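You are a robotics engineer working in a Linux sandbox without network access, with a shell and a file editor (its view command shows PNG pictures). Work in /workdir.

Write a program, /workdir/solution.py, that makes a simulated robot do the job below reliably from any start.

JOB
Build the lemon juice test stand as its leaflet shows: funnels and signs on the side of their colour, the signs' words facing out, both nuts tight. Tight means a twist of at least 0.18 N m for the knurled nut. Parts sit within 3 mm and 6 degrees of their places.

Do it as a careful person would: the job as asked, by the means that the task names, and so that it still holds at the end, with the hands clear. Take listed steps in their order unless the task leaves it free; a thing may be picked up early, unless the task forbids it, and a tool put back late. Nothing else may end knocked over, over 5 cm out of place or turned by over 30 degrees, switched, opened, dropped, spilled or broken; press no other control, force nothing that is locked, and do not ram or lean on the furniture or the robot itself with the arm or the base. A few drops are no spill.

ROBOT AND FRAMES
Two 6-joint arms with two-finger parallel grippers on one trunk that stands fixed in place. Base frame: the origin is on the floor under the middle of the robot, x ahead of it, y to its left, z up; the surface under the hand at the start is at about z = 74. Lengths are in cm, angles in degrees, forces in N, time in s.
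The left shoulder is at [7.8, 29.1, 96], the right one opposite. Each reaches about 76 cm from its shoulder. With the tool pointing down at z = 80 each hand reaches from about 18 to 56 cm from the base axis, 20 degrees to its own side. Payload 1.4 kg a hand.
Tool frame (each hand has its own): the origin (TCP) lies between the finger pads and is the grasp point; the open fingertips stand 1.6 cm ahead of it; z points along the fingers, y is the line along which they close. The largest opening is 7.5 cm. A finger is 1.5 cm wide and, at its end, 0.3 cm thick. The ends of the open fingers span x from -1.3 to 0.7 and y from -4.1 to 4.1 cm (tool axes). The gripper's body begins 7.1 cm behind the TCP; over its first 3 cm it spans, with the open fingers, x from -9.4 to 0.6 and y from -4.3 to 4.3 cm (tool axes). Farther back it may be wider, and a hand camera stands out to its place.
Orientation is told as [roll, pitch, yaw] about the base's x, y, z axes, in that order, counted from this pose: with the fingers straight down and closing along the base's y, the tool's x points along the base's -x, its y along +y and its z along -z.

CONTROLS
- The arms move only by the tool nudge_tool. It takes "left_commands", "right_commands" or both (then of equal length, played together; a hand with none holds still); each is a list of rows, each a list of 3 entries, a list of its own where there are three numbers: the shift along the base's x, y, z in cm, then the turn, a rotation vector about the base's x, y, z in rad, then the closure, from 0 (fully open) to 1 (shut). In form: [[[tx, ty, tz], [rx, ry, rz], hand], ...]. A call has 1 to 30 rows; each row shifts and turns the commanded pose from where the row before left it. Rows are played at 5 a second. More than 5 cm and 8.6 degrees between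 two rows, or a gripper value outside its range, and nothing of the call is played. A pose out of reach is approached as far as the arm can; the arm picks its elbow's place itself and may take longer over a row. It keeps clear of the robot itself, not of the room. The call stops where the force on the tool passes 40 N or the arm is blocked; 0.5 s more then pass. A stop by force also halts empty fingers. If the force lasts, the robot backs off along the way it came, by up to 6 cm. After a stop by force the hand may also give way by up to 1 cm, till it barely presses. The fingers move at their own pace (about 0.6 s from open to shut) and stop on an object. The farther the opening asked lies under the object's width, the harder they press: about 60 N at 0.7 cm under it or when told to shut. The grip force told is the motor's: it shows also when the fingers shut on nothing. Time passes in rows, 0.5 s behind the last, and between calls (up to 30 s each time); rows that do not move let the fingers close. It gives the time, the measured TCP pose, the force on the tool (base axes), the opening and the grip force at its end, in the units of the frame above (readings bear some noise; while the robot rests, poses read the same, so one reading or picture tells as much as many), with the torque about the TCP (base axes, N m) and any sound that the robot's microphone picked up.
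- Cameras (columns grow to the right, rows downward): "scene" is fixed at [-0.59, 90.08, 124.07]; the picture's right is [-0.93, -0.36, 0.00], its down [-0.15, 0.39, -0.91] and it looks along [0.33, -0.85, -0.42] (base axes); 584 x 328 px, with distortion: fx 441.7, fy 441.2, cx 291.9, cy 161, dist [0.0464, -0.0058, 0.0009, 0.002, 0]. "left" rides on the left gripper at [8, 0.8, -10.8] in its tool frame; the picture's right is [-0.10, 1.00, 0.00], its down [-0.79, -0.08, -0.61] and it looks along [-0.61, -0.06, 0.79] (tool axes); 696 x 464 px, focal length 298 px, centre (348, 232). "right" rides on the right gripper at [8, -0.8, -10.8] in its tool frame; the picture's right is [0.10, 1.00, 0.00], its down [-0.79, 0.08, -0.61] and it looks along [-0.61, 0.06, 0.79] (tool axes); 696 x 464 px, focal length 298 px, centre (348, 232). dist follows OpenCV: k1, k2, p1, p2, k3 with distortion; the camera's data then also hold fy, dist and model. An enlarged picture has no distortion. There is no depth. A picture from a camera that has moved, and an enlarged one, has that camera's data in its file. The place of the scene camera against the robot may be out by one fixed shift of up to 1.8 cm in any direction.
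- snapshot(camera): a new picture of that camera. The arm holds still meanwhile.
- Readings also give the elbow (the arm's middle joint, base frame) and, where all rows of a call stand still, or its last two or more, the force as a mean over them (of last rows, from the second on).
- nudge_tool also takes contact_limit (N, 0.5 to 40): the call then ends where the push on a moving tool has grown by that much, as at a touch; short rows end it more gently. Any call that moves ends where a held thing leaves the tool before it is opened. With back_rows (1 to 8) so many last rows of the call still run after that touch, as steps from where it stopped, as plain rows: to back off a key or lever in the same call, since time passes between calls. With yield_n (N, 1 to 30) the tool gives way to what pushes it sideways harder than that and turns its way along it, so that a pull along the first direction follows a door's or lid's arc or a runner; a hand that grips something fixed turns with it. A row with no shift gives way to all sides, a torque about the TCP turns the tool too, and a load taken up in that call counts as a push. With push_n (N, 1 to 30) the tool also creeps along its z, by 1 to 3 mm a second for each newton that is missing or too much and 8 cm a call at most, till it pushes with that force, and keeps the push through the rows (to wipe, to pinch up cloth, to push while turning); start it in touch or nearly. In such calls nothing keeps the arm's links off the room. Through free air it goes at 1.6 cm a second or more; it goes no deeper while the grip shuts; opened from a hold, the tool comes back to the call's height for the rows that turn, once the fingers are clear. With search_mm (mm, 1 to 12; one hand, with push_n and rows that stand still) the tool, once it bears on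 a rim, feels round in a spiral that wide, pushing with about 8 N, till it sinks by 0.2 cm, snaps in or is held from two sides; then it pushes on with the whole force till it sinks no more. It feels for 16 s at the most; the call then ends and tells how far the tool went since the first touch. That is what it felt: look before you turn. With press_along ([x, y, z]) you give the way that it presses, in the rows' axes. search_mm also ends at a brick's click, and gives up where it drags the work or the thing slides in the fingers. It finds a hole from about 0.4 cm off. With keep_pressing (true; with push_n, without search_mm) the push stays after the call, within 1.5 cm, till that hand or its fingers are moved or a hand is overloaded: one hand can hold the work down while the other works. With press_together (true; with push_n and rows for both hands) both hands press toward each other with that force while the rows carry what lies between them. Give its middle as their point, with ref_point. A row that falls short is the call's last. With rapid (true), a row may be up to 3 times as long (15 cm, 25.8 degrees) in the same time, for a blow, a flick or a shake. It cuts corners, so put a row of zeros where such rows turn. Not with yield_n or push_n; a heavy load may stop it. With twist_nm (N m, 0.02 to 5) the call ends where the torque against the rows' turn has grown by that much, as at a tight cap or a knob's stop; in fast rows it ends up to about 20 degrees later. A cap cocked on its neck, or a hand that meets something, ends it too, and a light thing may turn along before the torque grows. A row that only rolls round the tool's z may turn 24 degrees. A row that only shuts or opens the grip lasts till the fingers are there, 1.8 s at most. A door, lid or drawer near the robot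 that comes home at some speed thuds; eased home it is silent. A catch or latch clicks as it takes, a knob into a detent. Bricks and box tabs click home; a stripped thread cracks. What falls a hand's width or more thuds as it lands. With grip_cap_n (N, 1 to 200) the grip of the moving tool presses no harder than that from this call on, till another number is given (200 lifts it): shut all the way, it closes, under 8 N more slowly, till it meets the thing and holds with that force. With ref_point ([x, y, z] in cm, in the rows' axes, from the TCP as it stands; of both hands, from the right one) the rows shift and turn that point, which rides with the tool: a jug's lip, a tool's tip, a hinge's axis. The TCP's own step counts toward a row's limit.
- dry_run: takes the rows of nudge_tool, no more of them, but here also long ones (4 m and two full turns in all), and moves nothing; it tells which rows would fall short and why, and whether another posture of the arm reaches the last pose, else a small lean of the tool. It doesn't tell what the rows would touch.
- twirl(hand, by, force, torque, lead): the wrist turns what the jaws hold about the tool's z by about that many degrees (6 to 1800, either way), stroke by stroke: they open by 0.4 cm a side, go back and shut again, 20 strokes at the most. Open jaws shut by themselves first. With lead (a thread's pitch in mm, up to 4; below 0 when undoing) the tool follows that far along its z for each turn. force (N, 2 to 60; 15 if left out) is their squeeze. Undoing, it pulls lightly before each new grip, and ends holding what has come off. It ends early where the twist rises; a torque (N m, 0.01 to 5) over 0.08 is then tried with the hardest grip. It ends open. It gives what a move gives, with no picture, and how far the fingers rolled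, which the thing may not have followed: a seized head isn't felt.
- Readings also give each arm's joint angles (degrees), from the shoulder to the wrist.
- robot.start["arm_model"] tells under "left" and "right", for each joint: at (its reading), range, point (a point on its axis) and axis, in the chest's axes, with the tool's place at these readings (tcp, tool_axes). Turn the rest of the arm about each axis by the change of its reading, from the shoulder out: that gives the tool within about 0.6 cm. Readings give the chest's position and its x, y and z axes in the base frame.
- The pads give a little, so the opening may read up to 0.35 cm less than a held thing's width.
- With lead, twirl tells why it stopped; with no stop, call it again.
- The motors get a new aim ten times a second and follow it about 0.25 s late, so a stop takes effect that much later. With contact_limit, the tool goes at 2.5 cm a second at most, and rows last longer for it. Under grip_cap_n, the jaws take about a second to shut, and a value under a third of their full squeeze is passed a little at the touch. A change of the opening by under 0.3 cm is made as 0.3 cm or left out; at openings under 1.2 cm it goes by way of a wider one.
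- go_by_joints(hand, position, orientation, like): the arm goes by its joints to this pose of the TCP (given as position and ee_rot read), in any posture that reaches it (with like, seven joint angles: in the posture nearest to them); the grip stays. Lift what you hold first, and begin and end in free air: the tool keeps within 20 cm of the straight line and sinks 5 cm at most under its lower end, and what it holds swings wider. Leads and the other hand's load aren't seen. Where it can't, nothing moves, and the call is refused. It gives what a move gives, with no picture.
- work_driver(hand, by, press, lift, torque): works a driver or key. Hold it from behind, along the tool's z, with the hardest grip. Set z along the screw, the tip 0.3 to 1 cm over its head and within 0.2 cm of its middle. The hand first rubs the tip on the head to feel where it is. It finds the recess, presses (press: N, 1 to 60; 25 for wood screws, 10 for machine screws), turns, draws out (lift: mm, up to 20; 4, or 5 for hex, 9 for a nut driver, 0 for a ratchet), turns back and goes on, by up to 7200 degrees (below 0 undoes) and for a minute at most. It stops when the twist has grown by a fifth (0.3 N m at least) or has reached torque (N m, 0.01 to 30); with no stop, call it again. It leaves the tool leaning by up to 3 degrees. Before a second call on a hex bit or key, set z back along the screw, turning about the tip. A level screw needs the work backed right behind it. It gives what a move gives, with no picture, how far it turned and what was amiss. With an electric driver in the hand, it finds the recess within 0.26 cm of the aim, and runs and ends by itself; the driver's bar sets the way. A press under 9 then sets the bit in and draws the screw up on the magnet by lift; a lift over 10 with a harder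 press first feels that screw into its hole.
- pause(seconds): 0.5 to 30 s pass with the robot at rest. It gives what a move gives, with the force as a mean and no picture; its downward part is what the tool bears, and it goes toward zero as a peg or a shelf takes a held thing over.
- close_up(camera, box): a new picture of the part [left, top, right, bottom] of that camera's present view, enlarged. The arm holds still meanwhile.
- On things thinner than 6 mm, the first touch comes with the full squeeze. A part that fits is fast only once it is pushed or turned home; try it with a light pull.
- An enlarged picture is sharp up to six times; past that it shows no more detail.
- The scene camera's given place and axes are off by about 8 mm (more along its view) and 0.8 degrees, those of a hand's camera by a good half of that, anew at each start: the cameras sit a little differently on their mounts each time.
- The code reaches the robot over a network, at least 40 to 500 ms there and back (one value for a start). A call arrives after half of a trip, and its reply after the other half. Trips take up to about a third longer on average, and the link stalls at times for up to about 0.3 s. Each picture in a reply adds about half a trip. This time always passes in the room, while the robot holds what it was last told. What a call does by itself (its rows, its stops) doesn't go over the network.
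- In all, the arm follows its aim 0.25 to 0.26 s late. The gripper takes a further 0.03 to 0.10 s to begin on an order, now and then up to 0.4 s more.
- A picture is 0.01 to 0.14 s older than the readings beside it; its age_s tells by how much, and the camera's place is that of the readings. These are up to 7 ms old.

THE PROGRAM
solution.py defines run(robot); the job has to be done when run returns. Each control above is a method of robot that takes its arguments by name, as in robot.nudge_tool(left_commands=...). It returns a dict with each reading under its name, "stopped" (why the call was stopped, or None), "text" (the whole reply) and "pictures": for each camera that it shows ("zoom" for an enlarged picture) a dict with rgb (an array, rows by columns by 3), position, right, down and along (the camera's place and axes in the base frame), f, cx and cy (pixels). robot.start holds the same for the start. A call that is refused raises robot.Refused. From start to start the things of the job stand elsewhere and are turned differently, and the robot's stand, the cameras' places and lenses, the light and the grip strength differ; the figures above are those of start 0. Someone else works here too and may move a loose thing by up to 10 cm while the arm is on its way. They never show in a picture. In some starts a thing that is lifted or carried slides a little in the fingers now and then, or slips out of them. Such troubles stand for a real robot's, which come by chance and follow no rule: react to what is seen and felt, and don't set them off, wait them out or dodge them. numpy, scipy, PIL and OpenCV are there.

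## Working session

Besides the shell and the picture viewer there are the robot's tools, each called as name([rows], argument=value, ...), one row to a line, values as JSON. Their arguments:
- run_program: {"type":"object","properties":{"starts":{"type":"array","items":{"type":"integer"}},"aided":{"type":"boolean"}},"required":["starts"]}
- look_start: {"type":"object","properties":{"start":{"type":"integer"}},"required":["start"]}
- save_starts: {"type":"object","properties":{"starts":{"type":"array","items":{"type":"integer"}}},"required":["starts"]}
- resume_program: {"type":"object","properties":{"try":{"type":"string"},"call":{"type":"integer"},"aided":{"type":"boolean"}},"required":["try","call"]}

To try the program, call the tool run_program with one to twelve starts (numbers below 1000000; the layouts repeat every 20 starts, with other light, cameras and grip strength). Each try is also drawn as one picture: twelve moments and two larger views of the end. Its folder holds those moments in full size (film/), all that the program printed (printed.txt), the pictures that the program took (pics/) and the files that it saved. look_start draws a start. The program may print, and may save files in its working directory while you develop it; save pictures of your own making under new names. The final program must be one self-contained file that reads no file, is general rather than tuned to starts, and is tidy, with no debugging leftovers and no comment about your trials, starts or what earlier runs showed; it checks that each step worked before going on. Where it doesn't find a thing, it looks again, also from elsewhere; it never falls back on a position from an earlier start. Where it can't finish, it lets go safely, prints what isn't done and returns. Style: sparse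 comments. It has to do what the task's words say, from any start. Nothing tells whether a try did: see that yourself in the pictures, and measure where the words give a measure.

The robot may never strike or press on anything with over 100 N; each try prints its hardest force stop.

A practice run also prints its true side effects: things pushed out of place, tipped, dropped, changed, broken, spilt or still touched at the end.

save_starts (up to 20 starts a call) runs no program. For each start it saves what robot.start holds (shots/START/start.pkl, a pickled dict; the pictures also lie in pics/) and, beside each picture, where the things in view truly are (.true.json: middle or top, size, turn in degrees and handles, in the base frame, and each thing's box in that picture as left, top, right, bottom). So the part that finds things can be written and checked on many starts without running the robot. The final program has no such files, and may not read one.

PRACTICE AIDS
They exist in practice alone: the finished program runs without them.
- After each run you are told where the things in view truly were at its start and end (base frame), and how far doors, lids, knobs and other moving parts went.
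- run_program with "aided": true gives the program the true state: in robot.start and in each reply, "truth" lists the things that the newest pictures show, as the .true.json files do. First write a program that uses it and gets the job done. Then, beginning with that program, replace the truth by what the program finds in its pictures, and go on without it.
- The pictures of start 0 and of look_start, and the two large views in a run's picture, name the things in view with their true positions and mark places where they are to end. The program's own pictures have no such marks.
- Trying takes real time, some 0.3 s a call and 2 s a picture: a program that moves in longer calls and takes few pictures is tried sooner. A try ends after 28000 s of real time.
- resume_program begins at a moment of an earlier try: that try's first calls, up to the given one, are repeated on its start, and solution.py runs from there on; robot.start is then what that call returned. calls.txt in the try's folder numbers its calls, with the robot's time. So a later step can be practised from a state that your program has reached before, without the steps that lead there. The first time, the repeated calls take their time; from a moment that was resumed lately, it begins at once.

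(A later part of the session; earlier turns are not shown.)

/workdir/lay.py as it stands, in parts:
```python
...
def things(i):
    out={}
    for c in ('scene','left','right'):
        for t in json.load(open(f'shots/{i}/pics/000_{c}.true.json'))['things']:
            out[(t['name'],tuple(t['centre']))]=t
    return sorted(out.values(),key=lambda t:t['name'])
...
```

```bash
cd /workdir && cat runs/022_start0/say.txt | cut -c1-170 | head -150; ls runs/022_start0 | grep -v '^p[0-9]' | head -40; python3 - <<'E'
from lay import things
for t in things(0): print({k:v for k,v in t.items() if k not in('box',)})
E
```

```text
0 50 red sign 1 [('left', 28, [36.65, -5.7 ]))]
    see red sign 0.93 48 [ 0.31  0.06  0.02  0.14  0.06 -0.28] [0.03 0.01 0.02 0.27 0.38 0.6 ]
    came [ 0.09  0.2  -0.06  0.03  0.33  0.4 ]
      pulse [ 0.   -0.36  0.  ] [-0.05 -0.02 -0.03  0.08 -0.19 -0.02] [1.5 1.5 1.5]
      pulse [ 0.   -0.33  0.  ] [ 0.01  0.    0.03 -0.06 -0.1   0.01] [1.5  1.68 1.5 ]
     trim 2 [ 0.    0.06 -0.09 -0.3   0.44  0.2 ]
    width 5.55
    held red sign 0.95 31 [ 0.01  0.03  0.01 -0.24  0.05  0.08] [0.06 0.02 0.03 0.37 1.17 0.64]
    held red sign 0.96 48 [ 0.01 -0.    0.    0.02  0.17 -0.04] [0.02 0.01 0.02 0.22 0.38 0.35]
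CK 60 held 138.9 6
    held red sign 0.95 48 [-0.    0.    0.01 -0.02  0.36  0.04] [0.03 0.01 0.02 0.24 0.42 0.41]
    see slab 0.86 248 [-0.03 -0.36  0.24 -0.95 -0.15 -0.09] [0.02 0.01 0.01 0.09 0.11 0.11]
    came [ 0.03  0.01  1.5  -0.12  0.21  0.23]
      pulse [-0.37  0.    0.  ] [ 0.   -0.    0.06 -0.36  0.02  0.02] [1.5  1.92 1.5 ]
     trim 1 [-0.09  0.16 -0.54  0.41  0.05 -0.1 ]
    held red sign 0.96 48 [-0.   -0.    0.    0.    0.09  0.01] [0.03 0.01 0.02 0.23 0.42 0.41]
    see slab 0.86 221 [ 0.01 -0.07  0.02 -0.1  -0.01 -0.3 ] [0.02 0.01 0.01 0.09 0.11 0.13]
      pulse [-0.09  0.17  0.  ] [ 0.16 -0.05  0.05 -0.25  0.4   0.01] [1.51 1.5  1.5 ]
      pulse [0.15 0.28 0.  ] [-0.18  0.03 -0.06  0.03  0.1  -0.03] [1.5  1.24 1.5 ]
      pulse [ 0.18 -0.39  0.  ] [ 0.09 -0.05  0.06 -0.01 -0.31  0.04] [1.64 1.92 1.5 ]
      pulse [0.12 0.22 0.  ] [-0.01  0.05 -0.01  0.    0.29 -0.01] [1.9  1.43 1.5 ]
      pulse [0.   0.   0.63] [ 0.01 -0.02  0.02 -0.02 -0.06  0.89] [1.33 2.01 1.5 ]
      pulse [ 0.    0.   -0.51] [-0.01 -0.01 -0.   -0.   -0.   -0.47] [1.33 2.01 1.5 ]
     trim 6 [-0.15  0.19 -0.55  0.49 -0.18  0.02]
    probe [-0.02 -0.06  0.93 -0.    0.65 -0.07]
    wiggle [ 0.04 -0.01  0.52 -0.09  0.57  0.01]
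    down [ 0.12 -0.   -0.05 -0.1   0.4   0.1 ]
    home [ 0.08 -0.01 -0.11 -0.11  0.46 -0.04]
    held red sign 0.97 30 [ 0.03  0.   -0.01 -0.    0.48 -0.01] [0.06 0.02 0.02 0.3  0.97 0.46]
    see slab 0.86 153 [ 0.02  0.07 -0.12  0.09  0.18  0.27] [0.02 0.01 0.01 0.13 0.13 0.18]
    see red sign 0.78 60 [-0.07 -0.08  0.12 -0.3   0.17  1.23] [0.04 0.01 0.02 0.25 0.38 0.62]
    result [ 0.02 -0.05  0.21  0.66  0.15  1.06]
CK 86 sign1 180.6 26
180.6 87 blue sign -1 [('left', 28, [40.54, 15.21]))]
    see blue sign 0.95 48 [ 0.29  0.01  0.09 -0.08  0.03 -0.13] [0.03 0.01 0.02 0.27 0.38 0.64]
    came [-0.22  0.31 -0.3  -0.11  0.58  0.28]
      pulse [ 0.56 -0.67  0.  ] [-0.14 -0.   -0.03  0.79 -0.61 -0.02] [2.09 2.01 1.54]
      pulse [-0.27 -0.53  0.  ] [ 0.06  0.01  0.01 -0.09 -0.61 -0.02] [1.33 2.07 1.54]
      pulse [0.   0.28 0.  ] [ 0.04 -0.01  0.    0.02  0.2   0.02] [1.53 1.35 1.54]
     trim 3 [-0.06 -0.04 -0.31 -1.01  0.15 -0.26]
    sank [-0.02  0.01 -0.26 -1.08  0.13 -0.18]
    width 5.57
    held blue sign 0.97 32 [ 0.04  0.01  0.02 -0.08 -0.09 -0.02] [0.06 0.02 0.03 0.38 1.16 0.63]
    held blue sign 0.97 50 [ 0.01  0.   -0.01  0.02  0.06  0.01] [0.02 0.01 0.02 0.21 0.35 0.35]
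CK 98 held 200.1 35
    held blue sign 0.96 50 [-0.   -0.    0.01  0.04 -0.09  0.02] [0.02 0.01 0.02 0.24 0.38 0.4 ]
    see slab 0.85 260 [ 0.19  0.18 -0.    0.65 -0.33  0.34] [0.02 0.01 0.01 0.08 0.11 0.1 ]
    came [-0.11  0.1   1.19 -0.29  0.14  0.19]
      pulse [-0.46  0.27  0.  ] [-0.08 -0.02 -0.01 -0.14  0.23 -0.02] [1.53 1.43 1.54]
      pulse [-0.3  0.   0. ] [-0.01  0.01  0.01 -0.06 -0.04 -0.  ] [1.83 1.99 1.54]
      pulse [-0.24  0.    0.  ] [ 0.02 -0.01 -0.   -0.03  0.02  0.01] [2.08 1.99 1.54]
     trim 2 [-0.04  0.06 -0.29  0.65  0.15 -0.04]
    held blue sign 0.93 50 [ 0.    0.   -0.    0.01  0.06  0.03] [0.02 0.01 0.02 0.24 0.38 0.4 ]
    see slab 0.86 222 [-0.09 -0.06 -0.09  0.03 -0.05 -0.05] [0.02 0.01 0.01 0.08 0.11 0.12]
      pulse [-0.26  0.12  0.  ] [ 0.02 -0.01 -0.   -0.16 -0.02 -0.02] [2.31 1.48 1.54]
      pulse [0.   0.19 0.  ] [ 0.17 -0.06  0.03 -0.    0.21  0.03] [2.41 1.69 1.54]
      pulse [-0.1   0.41  0.  ] [-0.08  0.01 -0.03 -0.03  0.29  0.01] [2.41 1.66 1.54]
     trim 3 [-0.19  0.13 -0.48  1.15  0.11  0.07]
    probe [-0.03 -0.12  0.86 -0.87  0.54 -0.14]
    wiggle [-0.06 -0.21  0.82 -0.86  0.54 -0.3 ]
    came [ 0.1   0.02  1.53 -0.1  -0.22  0.03]
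      pulse [-0.43  0.    0.  ] [ 0.06  0.03  0.01 -0.62  0.02  0.02] [2.49 1.99 1.54]
      pulse [0.23 0.   0.  ] [ 0.01 -0.02 -0.01  0.41 -0.   -0.02] [1.84 1.99 1.54]
      pulse [-0.24  0.    0.  ] [-0.01  0.01 -0.03 -0.52  0.03  0.03] [2.28 1.99 1.54]
     trim 2 [-0.42  0.19 -0.62  0.46  0.88  0.08]
    held blue sign 0.93 50 [-0.    0.    0.   -0.01 -0.01  0.05] [0.02 0.01 0.02 0.24 0.38 0.4 ]
    see slab 0.84 253 [ 0.02  0.   -0.02 -0.06 -0.02 -0.06] [0.02 0.01 0.01 0.08 0.11 0.11]
      pulse [0.22 0.   0.  ] [ 0.03 -0.01  0.    0.31 -0.01 -0.  ] [1.64 1.99 1.54]
      pulse [-0.13  0.    0.  ] [-0.09 -0.02 -0.01 -0.02 -0.01  0.01] [1.98 1.99 1.54]
      pulse [ 0.   -0.22  0.  ] [-0.02 -0.02 -0.    0.03 -0.29 -0.01] [2.1  1.99 1.54]
      pulse [-0.12  0.    0.  ] [ 0.23  0.05 -0.02 -0.14  0.09  0.02] [2.1  1.91 1.54]
      pulse [0.   0.54 0.  ] [-0.14 -0.01  0.    0.    0.51 -0.02] [2.09 1.79 1.54]
      pulse [ 0.   -0.36  0.  ] [-0.01 -0.06  0.    0.05 -0.37 -0.  ] [2.09 1.91 1.54]
     trim 6 [-0.33  0.15 -0.73  0.23  0.78  0.04]
    probe [-0.04 -0.03  0.84  0.19  0.31 -0.1 ]
    wiggle [ 0.03  0.1   0.68  0.25  0.25 -0.03]
    came [ 0.03 -0.02  1.58 -0.02 -0.06  0.11]
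      pulse [-0.68 -0.24  0.  ] [ 0.27  0.06  0.01 -0.87 -0.14  0.04] [2.09 1.9  1.54]
      pulse [0.26 0.62 0.  ] [-0.1  -0.04  0.04 -0.01  0.64  0.  ] [1.55 1.82 1.54]
      pulse [ 0.19 -0.29  0.  ] [-0.12 -0.01 -0.07  0.24 -0.38 -0.02] [1.9  2.01 1.54]
     trim 2 [-0.29  0.22 -0.7   0.36  0.64 -0.05]
    held blue sign 0.95 50 [-0.    0.    0.   -0.01 -0.06 -0.  ] [0.02 0.01 0.02 0.23 0.38 0.4 ]
    see slab 0.85 252 [-0.02 -0.    0.01  0.04  0.    0.01] [0.02 0.01 0.01 0.08 0.11 0.11]
      pulse [ 0.   -0.18  0.  ] [-0.02 -0.02 -0.03  0.06 -0.3  -0.01] [1.88 1.92 1.54]
     trim 1 [-0.37  0.14 -0.78  0.24  0.81 -0.17]
    probe [-0.   -0.02  0.79  0.27  0.3   0.12]
    wiggle [-0.02 -0.06  0.63  0.22  0.4   0.04]
    down [ 0.02 -0.04  0.04  0.25  0.29  0.07]
    home [ 0.03  0.01 -0.09  0.2   0.38  0.18]
    held blue sign 0.91 32 [ 0.02  0.   -0.01 -0.03  0.55  0.03] [0.06 0.02 0.02 0.3  0.98 0.46]
    see slab 0.86 211 [-0.02  0.01 -0.05 -0.11  0.27  0.1 ] [0.02 0.01 0.01 0.09 0.09 0.14]
    see blue sign 0.85 48 [ 0.12  0.03  0.04 -0.21  0.05  0.24] [0.03 0.01 0.02 0.26 0.38 0.61]
    result [ 0.17 -0.01  0.06  0.21  0.15  0.24]
CK 149 sign-1 264.7 70
264.7 150 glass 1 [('left', 7, [42.86, -1.34]))]
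    see glass 0.03 128 [-0.01 -0.    0.    0.01  0.02  0.  ] [0.06 0.06 0.08 0.33 0.32 0.  ]
    found again [25.59 26.39]
284.2 159 glass 1 [('left', 7, [42.86, -1.34]))]
    see glass 0.68 128 [ 0.21 -0.07 -0.21 -0.71 -0.13  0.  ] [0.01 0.01 0.02 0.1  0.1  0.  ]
    came [ 0.15  0.09  0.04 -0.02 -0.18  0.06]
      pulse [ 0.   -0.36  0.  ] [-0.02  0.01  0.   -0.05 -0.29 -0.01] [1.88 1.78 1.54]
     trim 1 [ 0.13  0.01  0.08 -0.3  -0.08  0.07]
    width 4.19
    held glass 0.65 102 [-0.09 -0.05  0.02  0.43 -0.73 -0.03] [0.01 0.01 0.02 0.11 0.1  0.79]
    held glass 0.65 101 [-0.01  0.    0.01  0.05 -0.02 -0.03] [0.01 0.01 0.02 0.1  0.11 0.47]
CK 167 held 299.5 83
    held glass 0.62 102 [-0.01 -0.   -0.    0.03 -0.04  0.  ] [0.01 0.01 0.02 0.12 0.12 0.55]
    see slab 0.91 208 [ 0.02 -0.04  0.34 -0.4   0.4  -0.46] [0.01 0.01 0.02 0.12 0.18 0.08]
    came [ 0.08 -0.03  1.16 -0.25 -0.35 -0.03]
      pulse [-0.18  0.    0.  ] [-0.03  0.01 -0.43 -0.03 -0.1  -0.07] [1.88 1.86 1.54]
      pulse [0.2 0.  0. ] [ 0.1  -0.07  0.14  0.3   0.11  0.06] [1.85 1.86 1.54]
      pulse [-0.23  0.31  0.  ] [ 0.04  0.08 -0.23  0.1   0.29  0.02] [2.05 1.8  1.54]
     trim 2 [-0.16  0.07 -0.63  0.51  0.26 -0.03]
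    held glass 0.61 101 [ 0.01  0.    0.   -0.03  0.06 -0.  ] [0.01 0.01 0.02 0.12 0.11 0.55]
    see slab 0.9 201 [ 0.1   0.01  0.05 -0.05  0.07  0.11] [0.01 0.01 0.02 0.12 0.18 0.08]
      pulse [0.21 0.   0.  ] [-0.01  0.09 -0.28  0.95 -0.   -0.01] [1.75 1.86 1.54]
      pulse [-0.59  0.    0.  ] [-0.02  0.01 -0.02 -0.54  0.05 -0.01] [2.41 1.86 1.54]
      pulse [ 0.   -0.18  0.  ] [ 0.07  0.02  0.01  0.29 -0.06  0.04] [2.46 1.86 1.54]
      pulse [-0.29  0.1   0.  ] [-0.   -0.02 -0.01 -0.09  0.12 -0.01] [2.46 1.82 1.54]
      pulse [-0.19  0.    0.  ] [-0.07 -0.05  0.12 -0.1  -0.   -0.03] [2.67 2.   1.54]
      pulse [-0.18 -0.26  0.  ] [-0.07  0.08 -0.21 -0.32 -0.3   0.01] [2.77 2.   1.54]
      pulse [ 0.33 -0.15  0.  ] [ 0.17  0.    0.48  0.38 -0.1  -0.01] [1.45 1.95 1.54]
     trim 6 [-0.15 -0.11 -0.8   0.03  0.5  -0.04]
    probe [-0.23  0.38  0.55  0.71  0.41  0.  ]
    wiggle [-0.27  0.32  0.5   0.75  0.56 -0.09]
    came [ 0.26 -0.22  1.56 -0.36 -0.35 -0.04]
      pulse [0.43 0.   0.  ] [-0.01 -0.01 -0.    0.49 -0.   -0.  ] [1.39 2.   1.54]
     trim 1 [-0.26  0.26 -1.12  0.36  0.44  0.13]
    held glass 0.6 101 [ 0.    0.02 -0.01 -0.16  0.06  0.  ] [0.01 0.01 0.02 0.12 0.12 0.55]
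    see slab 0.89 200 [-0.09 -0.01 -0.01  0.1   0.05 -0.06] [0.01 0.01 0.02 0.13 0.19 0.09]
      pulse [0.9 0.  0. ] [0.08 0.07 0.81 0.92 0.07 0.04] [1.33 2.   1.54]
      pulse [-0.64  0.21  0.  ] [ 0.    0.11  0.44 -1.13  0.3   0.  ] [2.62 1.79 1.54]
      pulse [ 0.24 -0.09  0.  ] [-0.03 -0.08  0.17  0.49  0.   -0.01] [1.3  2.   1.54]
      pulse [-0.47 -0.17  0.  ] [-0.01  0.03 -0.11 -0.7  -0.19 -0.01] [2.32 2.16 1.54]
      pulse [0.39 0.   0.  ] [ 0.11 -0.12  0.01  0.32 -0.    0.01] [1.03 2.14 1.54]
      pulse [0.   0.35 0.  ] [-0.01  0.02 -0.6   0.06  0.31 -0.01] [2.07 1.69 1.54]
      pulse [0.45 0.   0.  ] [ 0.04 -0.   -0.11  0.92 -0.01  0.02] [1.11 2.14 1.54]
     trim 6 [-0.3   0.19 -1.62  0.5   0.15 -0.08]
    probe [-0.22  0.12  0.55  0.74  1.38 -0.04]
    wiggle [-0.25  0.05  0.48  0.72  1.51 -0.07]
    came [-0.08  0.09  0.7   0.36  0.71  0.04]
     trim 0 [ 0.01  0.01 -0.05 -0.08 -0.53  0.03]
    held glass 0.6 92 [ 0.12  0.02 -0.02 -0.18  1.01  0.03] [0.02 0.01 0.02 0.12 0.12 0.55]
    see slab 0.9 194 [ 0.03  0.12 -0.03  0.09  0.02  0.07] [0.01 0.01 0.02 0.11 0.18 0.08]
      pulse [-0.1  -0.38  0.  ] [-0.06 -0.02 -0.11  0.01 -0.35 -0.02] [2.07 2.14 1.54]
      pulse [ 0.   -0.19  0.  ] [ 0.05  0.02 -0.2   0.08 -0.29  0.02] [2.25 2.17 1.54]
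      pulse [0.   0.27 0.  ] [ 0.02  0.08 -0.09  0.02  0.2  -0.03] [2.25 1.74 1.54]
      pulse [0.09 0.12 0.  ] [ 0.   -0.16 -0.1   0.07  0.1   0.  ] [0.81 1.82 1.54]
      pulse [0.11 0.   0.  ] [ 0.02  0.15 -0.51  0.73 -0.01  0.01] [0.82 2.06 1.54]
      pulse [-0.28  0.09  0.  ] [-0.05  0.02 -0.61 -0.02  0.21  0.02] [2.25 1.84 1.54]
calls.txt
ck_0060_held.pkl
ck_0086_sign1.pkl
ck_0098_held.pkl
ck_0149_sign-1.pkl
ck_0167_held.pkl
ck_0251_glass1.pkl
ck_0261_held.pkl
ck_0288_glass-1.pkl
ck_0298_held.pkl
ck_0321_post1.pkl
ck_0332_held.pkl
ck_0368_post-1.pkl
ck_0379_held.pkl
ck_0406_bridge0.pkl
film
film.png
fits.pkl
log.pkl
pics
printed.txt
say.txt
solution.py
{'name': 'blue funnel', 'centre': [66.7, -37.2, 76.7], 'size': [8.5, 10.4, 5.4], 'yaw': -74.0, 'tilt': 0, 'foot_top_z': [74.0, 79.4]}
{'name': 'blue sign', 'centre': [47.8, 27.7, 77.7], 'size': [5.6, 0.4, 4.6], 'yaw': -79.0, 'tilt': 0, 'foot_top_z': [75.4, 80.0]}
{'name': 'funnel bridge', 'centre': [30.9, 4.5, 74.6], 'size': [28.4, 5.6, 1.2], 'yaw': -90.0, 'tilt': 0, 'foot_top_z': [74.0, 75.2]}
{'name': 'knurled nut', 'centre': [35.6, 23.3, 74.8], 'size': [2.6, 2.6, 1.6], 'yaw': -103.0, 'tilt': 0, 'foot_top_z': [74.0, 75.6]}
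{'name': 'knurled nut', 'centre': [23.8, 7.9, 74.8], 'size': [2.6, 2.6, 1.6], 'yaw': 1.0, 'tilt': 0, 'foot_top_z': [74.0, 75.6]}
{'name': 'marble slab', 'centre': [44.0, 4.0, 75.1], 'size': [29.6, 12.0, 2.2], 'yaw': -101.0, 'tilt': 0, 'foot_top_z': [74.0, 76.2]}
{'name': 'pip sieve', 'centre': [36.3, -21.1, 75.6], 'size': [8.6, 8.6, 3.2], 'yaw': 177.0, 'tilt': 0, 'foot_top_z': [74.0, 77.2]}
{'name': 'pip sieve', 'centre': [30.1, -34.3, 75.6], 'size': [8.6, 8.6, 3.2], 'yaw': -23.0, 'tilt': 0, 'foot_top_z': [74.0, 77.2]}
{'name': 'reamer cone', 'centre': [21.5, 0.7, 76.7], 'size': [4.8, 4.8, 5.4], 'yaw': 163.0, 'tilt': 0, 'foot_top_z': [74.0, 79.4]}
{'name': 'reamer cone', 'centre': [40.6, -33.1, 76.7], 'size': [4.8, 4.8, 5.4], 'yaw': -130.0, 'tilt': 0, 'foot_top_z': [74.0, 79.4]}
{'name': 'red funnel', 'centre': [53.4, -21.8, 76.7], 'size': [8.5, 10.4, 5.4], 'yaw': -118.0, 'tilt': 0, 'foot_top_z': [74.0, 79.4]}
{'name': 'red sign', 'centre': [46.1, 36.3, 77.7], 'size': [5.6, 0.4, 4.6], 'yaw': -79.0, 'tilt': 0, 'foot_top_z': [75.4, 80.0]}
{'name': 'square post', 'centre': [52.0, 36.6, 81.4], 'size': [1.8, 1.8, 14.0], 'yaw': -79.0, 'tilt': 0, 'foot_top_z': [74.4, 88.4]}
{'name': 'square post', 'centre': [53.3, 29.5, 81.4], 'size': [1.8, 1.8, 14.0], 'yaw': -79.0, 'tilt': 0, 'foot_top_z': [74.4, 88.4]}
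{'name': 'test glass', 'centre': [27.8, 44.2, 77.8], 'size': [4.4, 4.4, 7.6], 'yaw': -43.0, 'tilt': 0, 'foot_top_z': [74.0, 81.6]}
{'name': 'test glass', 'centre': [27.2, 35.1, 77.8], 'size': [4.4, 4.4, 7.6], 'yaw': 159.0, 'tilt': 0, 'foot_top_z': [74.0, 81.6]}
```

View /workdir/v/lay.png

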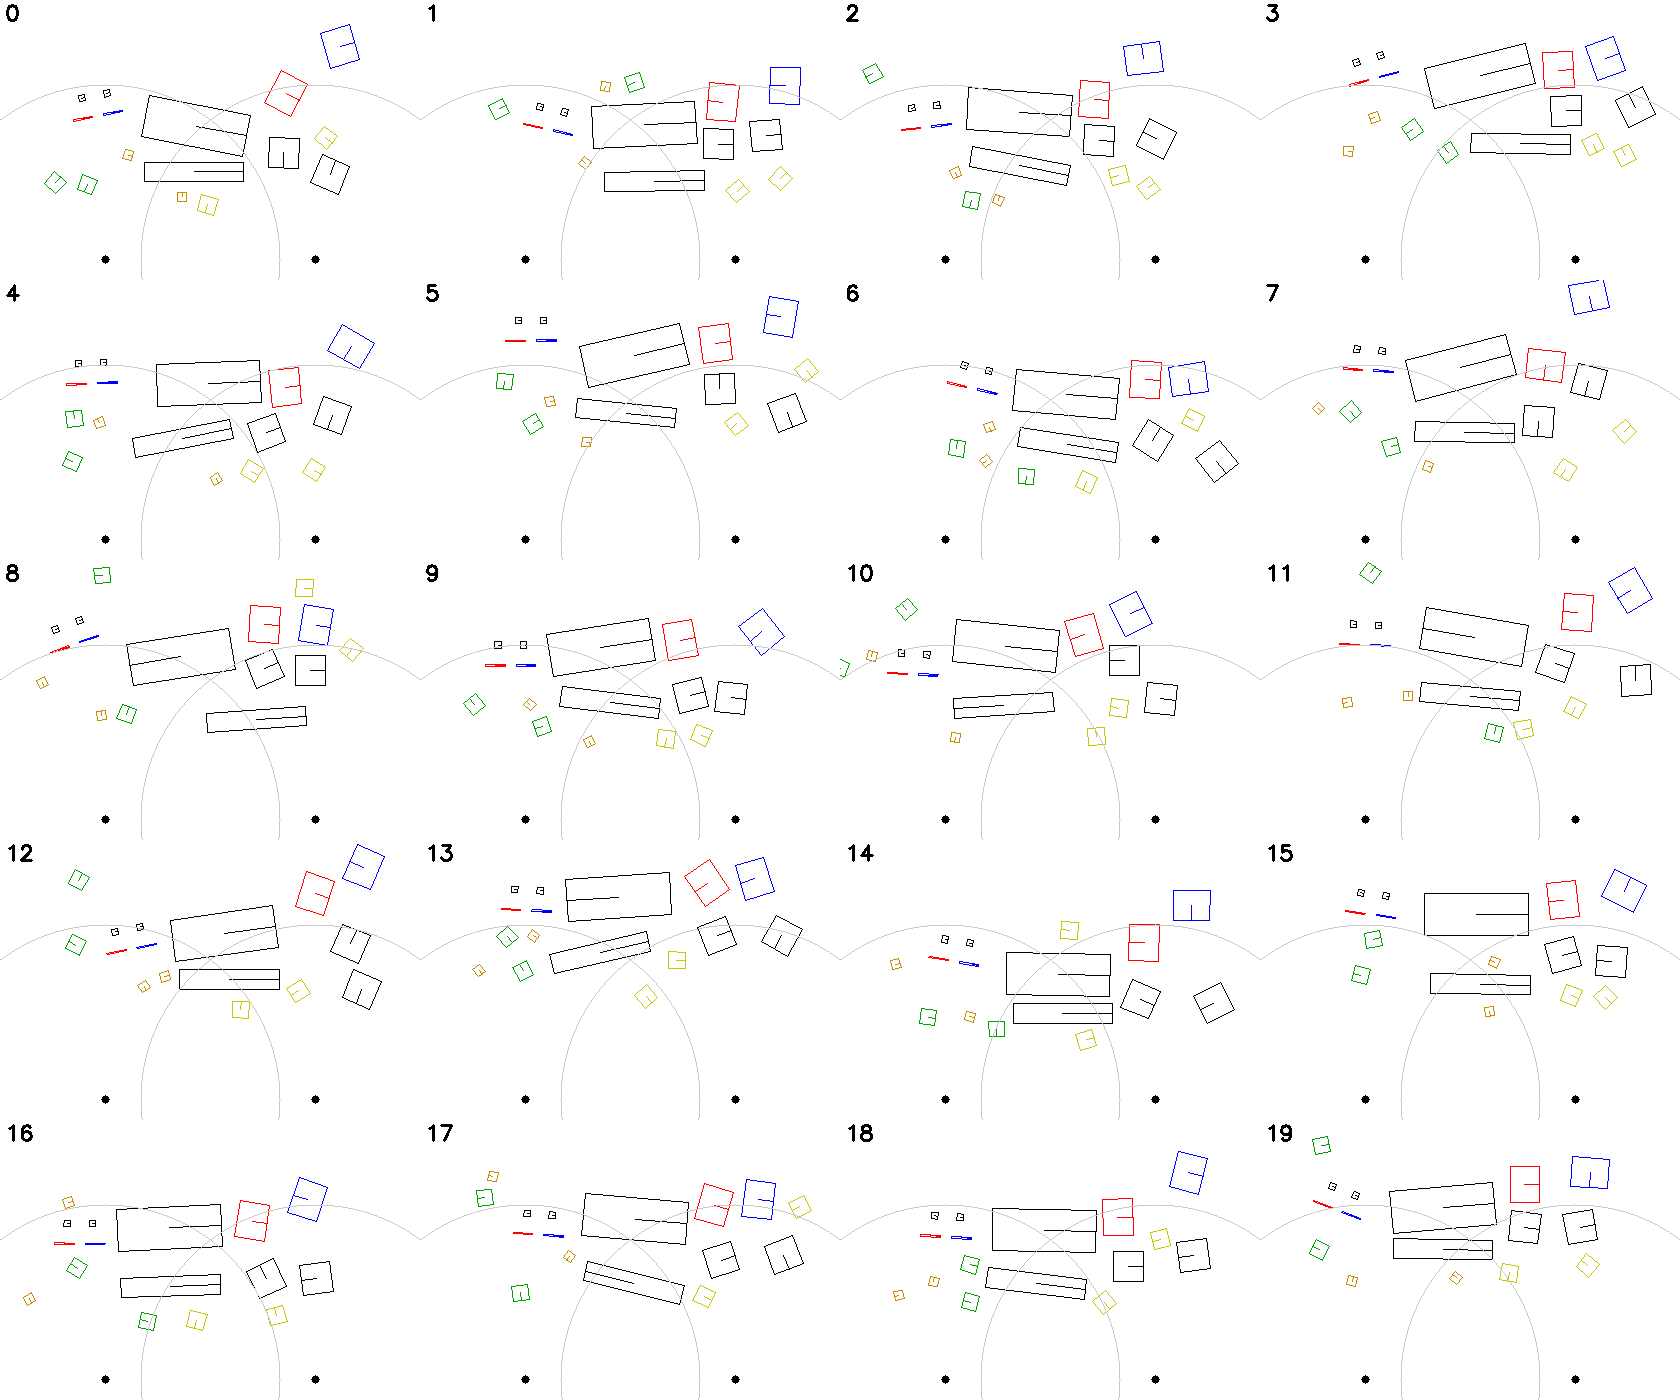

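View /workdir/runs/022_start0/film.png

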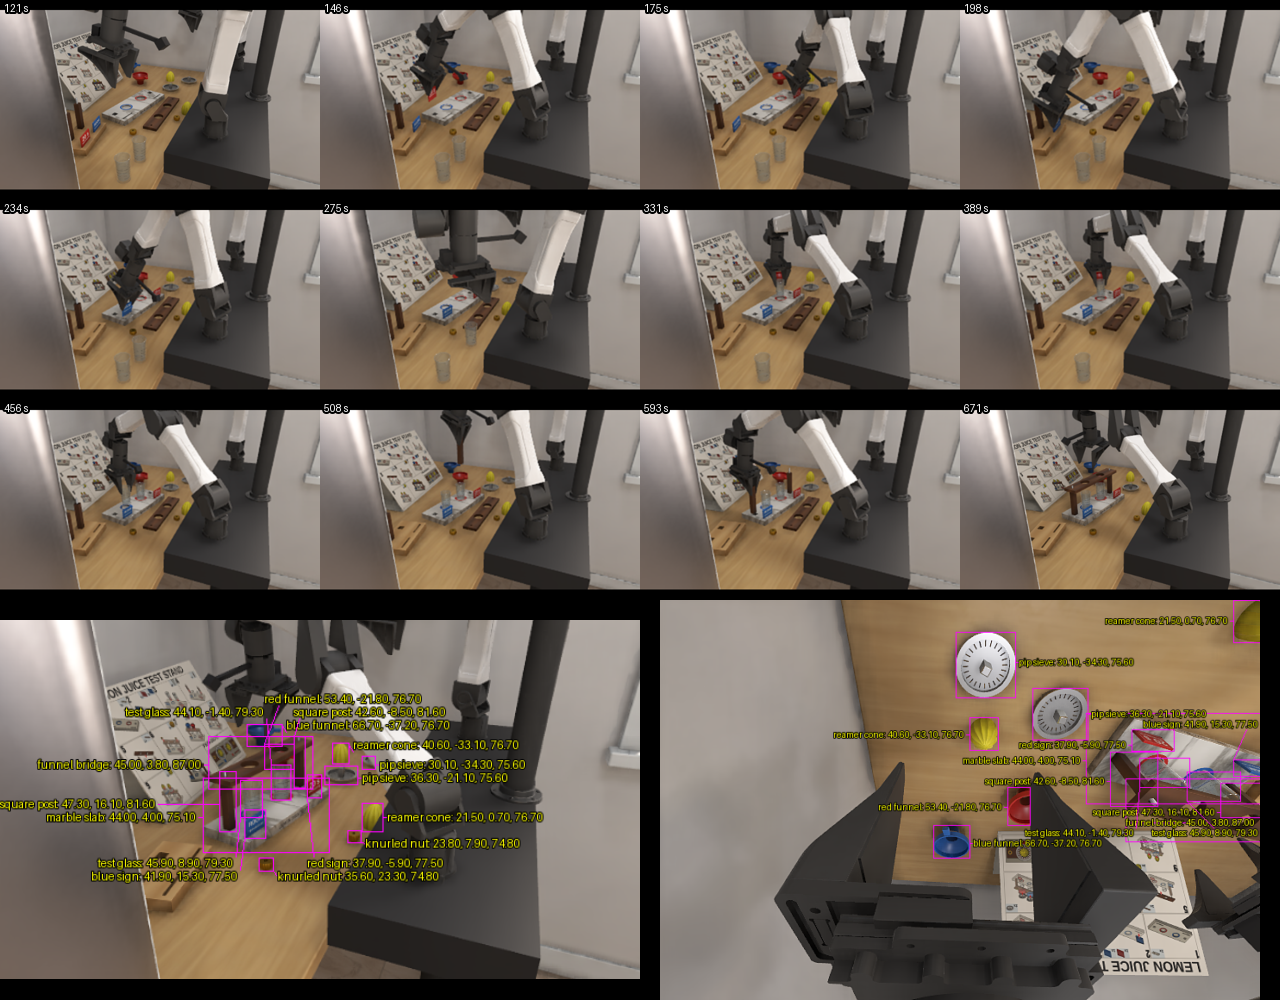

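```bash
cd /workdir && grep -v pulse runs/022_start0/say.txt | cut -c1-130 | tail -92; ls v; cat /tmp/t4.py
```

```text
    held glass 0.62 106 [-0.    0.    0.   -0.04  0.    0.01] [0.02 0.01 0.02 0.11 0.12 0.56]
    see slab 0.89 229 [ 0.02  0.2  -0.11  0.16  0.11  0.13] [0.01 0.01 0.01 0.09 0.16 0.05]
     trim 5 [-0.13  0.08 -0.36  0.56  0.1  -0.27]
    probe [-0.09  0.08  0.37 -0.2   0.6   0.32]
    wiggle [-0.06  0.02 -0.09 -0.13  0.74  0.28]
    down [-0.09  0.09 -0.03 -0.09  0.79  0.31]
    home [-0.12  0.04 -0.14 -0.08  0.83  0.21]
    held glass 0.58 84 [-0.09  0.02  0.08 -0.21 -0.19  0.03] [0.03 0.02 0.02 0.16 0.2  0.56]
    see slab 0.89 224 [ 0.01 -0.   -0.09  0.   -0.03  0.01] [0.01 0.01 0.01 0.08 0.15 0.05]
    see glass 0.63 108 [ 0.07 -0.05  0.03 -0.52 -0.24  0.  ] [0.03 0.02 0.02 0.15 0.18 0.  ]
    result [ 0.01 -0.06  0.02  0.02 -0.13 30.16]
CK 288 glass-1 484.9 177
484.9 289 post 1 [('left', 21, [41.6 , -8.44]))]
    see post 0.89 53 [ 0.43  0.08 -0.01  0.12  0.14 -0.34] [0.09 0.03 0.05 0.14 0.36 0.75]
    came [ 0.1  -0.07  0.03  0.13 -0.11  0.53]
     trim 2 [ 0.02  0.07 -0.01  0.47  0.03  0.62]
    width 1.74
    held post 0.8 35 [ 0.01  0.01 -0.06 -0.06  0.39  0.09] [0.12 0.03 0.03 0.16 0.62 0.76]
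    held post 0.86 51 [ 0.01 -0.01 -0.    0.04  0.04 -0.02] [0.03 0.01 0.03 0.1  0.26 0.44]
CK 298 held 500.6 182
    held post 0.81 49 [-0.05 -0.    0.02  0.03 -0.26  0.04] [0.03 0.02 0.03 0.12 0.31 0.52]
    see slab 0.9 152 [-0.06 -0.19  0.23 -0.23 -0.04  0.06] [0.02 0.01 0.02 0.13 0.18 0.1 ]
    came [ 0.23 -0.01  2.48 -0.56 -0.06  0.12]
     trim 1 [-0.17  0.25 -0.71  1.06 -0.18  0.25]
    held post 0.81 49 [-0.   -0.01  0.01  0.11 -0.03 -0.08] [0.03 0.02 0.03 0.12 0.31 0.52]
    see slab 0.9 141 [ 0.12  0.13 -0.01  0.06  0.07  0.2 ] [0.02 0.01 0.02 0.14 0.18 0.11]
     trim 3 [-0.22  0.2  -0.78  0.93  0.26  0.19]
    probe [-0.04  0.01  1.53 -0.15  0.38 -0.23]
    wiggle [-0.02 -0.06  0.61 -0.07  0.47 -0.27]
    down [ 0.04 -0.09  0.05 -0.18  0.33 -0.18]
    home [-0.02 -0.13 -0.04 -0.17  0.4  -0.32]
    held post 0.82 36 [-0.03  0.02  0.   -0.14 -0.13  0.12] [0.11 0.03 0.03 0.18 0.64 0.54]
    see slab 0.91 130 [-0.11 -0.13 -0.16 -0.04  0.07 -0.21] [0.02 0.01 0.02 0.12 0.17 0.11]
    see post 0.86 69 [-0.11 -0.12  0.04 -0.81  0.26 -0.23] [0.09 0.02 0.04 0.12 0.34 0.38]
    result [ 0.19  0.01  0.3  -0.05 -0.03 -0.25]
CK 321 post1 538.2 204
538.2 322 post -1 [('left', 7, [46.08, 15.96]))]
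    see post 0.79 69 [0.4  0.15 0.12 0.27 0.29 1.01] [0.08 0.02 0.06 0.09 0.36 0.45]
    came [ 0.2  -0.05  0.11  0.04 -0.57 -0.24]
     trim 2 [-0.   -0.04  0.09  0.19 -0.09 -0.22]
    width 1.73
    held post 0.89 34 [ 0.09  0.01  0.04 -0.03  0.94 -0.1 ] [0.13 0.03 0.06 0.15 0.66 0.73]
    held post 0.7 46 [ 0.22  0.02  0.07 -0.12  0.96 -0.01] [0.03 0.02 0.05 0.1  0.24 0.46]
CK 332 held 562.8 212
    held post 0.75 46 [-0.03  0.    0.05  0.01 -0.04 -0.08] [0.03 0.02 0.05 0.11 0.26 0.53]
    see slab 0.9 190 [ 0.02  0.16 -0.01  0.65 -0.27 -0.19] [0.01 0.01 0.02 0.14 0.2  0.07]
    came [ 0.12  0.23  2.34 -0.17  0.    0.28]
     trim 2 [-0.36  0.07 -0.56  0.85  0.36 -0.27]
    held post 0.74 46 [-0.02  0.01  0.08 -0.09 -0.27 -0.08] [0.03 0.02 0.05 0.1  0.25 0.52]
    see slab 0.92 186 [-0.    0.03 -0.05 -0.07  0.13  0.2 ] [0.01 0.01 0.02 0.13 0.19 0.07]
     trim 6 [-0.28  0.22 -0.69  1.24  0.37 -0.21]
    probe [ 0.07 -0.08  1.94 -1.03  0.21  0.22]
    wiggle [ 0.12 -0.14  1.97 -1.08  0.12  0.17]
    came [ 0.38  0.19  2.65 -0.14 -0.83  0.3 ]
     trim 2 [-0.35  0.05 -0.83  0.9   0.65 -0.28]
    held post 0.74 46 [-0.01 -0.    0.02 -0.01  0.13 -0.07] [0.03 0.02 0.05 0.11 0.26 0.53]
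    see slab 0.92 189 [ 0.04  0.07  0.03 -0.09  0.02 -0.02] [0.01 0.01 0.02 0.13 0.2  0.07]
     trim 0 [-0.33  0.07 -0.85  0.82  0.53 -0.44]
    probe [-0.1   0.09  1.37 -0.37  0.87  0.49]
    down [-0.    0.    0.38 -0.4   0.5   0.38]
    home [ 0.01  0.02  0.34 -0.42  0.53  0.31]
    held post 0.79 34 [-0.07 -0.01  0.04  0.05 -0.29  0.  ] [0.12 0.03 0.05 0.19 0.69 0.54]
    see slab 0.93 167 [ 0.02  0.01 -0.11  0.02  0.08 -0.05] [0.01 0.01 0.02 0.13 0.19 0.06]
    see post 0.81 69 [ 0.03  0.08 -0.17 -0.2  -0.03  0.6 ] [0.07 0.02 0.06 0.11 0.34 0.38]
    result [ 0.04  0.12  0.32  0.05 -0.27  1.05]
CK 368 post-1 608.9 237
608.9 369 bridge 0 [('left', 7, [44.01,  3.99]))]
    see bridge 0.7 122 [ 0.07 -0.25  0.3  -0.99  0.   -0.22] [0.01 0.03 0.04 0.17 0.38 0.08]
    came [-0.36 -0.22 -0.04  0.01  0.05 -0.18]
     trim 2 [-0.04 -0.04  0.05  1.35 -1.4  -0.3 ]
    width 5.55
    held bridge 0.72 114 [ 0.23  0.03 -0.09 -0.18 -1.11 -0.18] [0.01 0.02 0.03 0.13 0.54 0.07]
    held bridge 0.65 114 [-0.03  0.    0.   -0.06  0.03  0.01] [0.01 0.02 0.03 0.14 0.4  0.08]
CK 379 held 633.4 245
    held bridge 0.71 114 [ 0.   -0.03  0.09  0.19 -0.37 -0.13] [0.01 0.02 0.03 0.14 0.43 0.08]
    see post 0.0 0 [ 0.    0.    0.    0.81 -0.26  0.  ] [inf inf inf inf inf inf]
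    see post 0.0 0 [ 0.    0.    0.    0.2   0.03 -0.  ] [inf inf inf inf inf inf]
    came [0.14 0.24 2.8  0.19 0.21 0.21]
     trim 2 [-0.23 -0.11 -0.43  0.55 -0.39 -0.35]
    held bridge 0.72 114 [-0.   -0.01  0.02  0.05 -0.07 -0.01] [0.01 0.02 0.02 0.13 0.42 0.07]
    see post 0.0 0 [ 0.    0.    0.    0.81 -0.26  0.  ] [inf inf inf inf inf inf]
    see post 0.0 0 [ 0.    0.    0.    0.2   0.03 -0.  ] [inf inf inf inf inf inf]
     trim 6 [-0.12  0.1  -0.93  1.33 -0.71  0.25]
    probe [-0.26  0.18  1.56  0.06  2.54 -0.24]
    down [-0.07  0.18  1.12 -0.27  1.64 -0.2 ]
    home [-0.09  0.15  1.   -0.31  1.71 -0.35]
    held bridge 0.65 109 [ 0.05 -0.01  0.02  0.12  3.74 -0.03] [0.01 0.02 0.02 0.15 0.42 0.08]
    see post 0.89 4 [-0.07  0.02 -0.    0.8  -0.33  0.  ] [0.1  0.2  0.12 0.4  0.36 0.7 ]
    see post 0.0 0 [ 0.    0.    0.    0.2   0.03 -0.  ] [inf inf inf inf inf inf]
    see bridge 0.66 110 [-0.02  0.52 -0.25  0.57  0.06 -0.15] [0.02 0.05 0.06 0.22 0.35 0.1 ]
    result [  0.11   0.82   0.94   0.1   -0.89 179.71]
CK 406 bridge0 670.5 266
a.png
lay.png
sc0.png
sc1.png
exec(open('/workdir/dev/lab.py').read())
import sys
def seats(slab):
    S=[]
    for s,c in((1,'red'),(-1,'blue')): S.append(('sign',c,slab@shift(s*SLOT_X,SLOT_Y,1.0)))
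    for k,x,z in(('glass',RING_X,1.6),('post',SOCKET_X,.4)):
        for s in(1,-1): S.append((k,None,slab@shift(s*x,ROW_Y,z)))
    S.append(('bridge',None,slab@shift(0,ROW_Y,12.2)))
    for s in(1,-1): S.append(('nut',None,slab@shift(s*SOCKET_X,ROW_Y,14.2)))
    for s,c in((1,'red'),(-1,'blue')): S.append(('funnel',c,slab@shift(s*RING_X,ROW_Y,11.4)))
    for k,z in(('sieve',15.9),('cone',16.5)):
        for s in(1,-1): S.append((k,None,slab@shift(s*RING_X,ROW_Y,z)))
    return S
for i in map(int,sys.argv[1:]):
    r=Fake();r.start=pickle.load(open(f'shots/{i}/start.pkl','rb'));room=Room(r);room.fixtures=[];room.parts=P=true_parts(i)
    b=[p for p in P if p.colour=='blue' and p.kind=='sign'][0];P.append(Part('rack',b.pose@shift(-4.4,3.15,-1.4)))
    slab=[p for p in P if p.kind=='slab'][0];room.table=(slab.pose[0,3]-26,100,-53,56)
    for k,c,T in seats(slab.pose):
        t=time.time();p=min([p for p in P if p.kind==k and not p.done and (c is None or p.colour==c)],key=lambda p:norm(p.pose[:2,3]-T[:2,3]))
        try:
            pl=plan(room,p,turned(T,p.shape.period),[] if k in('sign','post') else free_poses(room,p),lift=3.5,fussy=(lambda T:(180-lean_of(T))/2) if k=='nut' else None)
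            print(i,p.name,round(time.time()-t,1),[(a.name[0],int(180-lean_of(g.pose)+.5),P_[:2,3].round().tolist(),int(leeway(a.joints(P_@g.pose)))) for a,g,P_ in pl])
        except Trouble as e: print(i,p.name,e)
        p.pose=T;p.done=True
```

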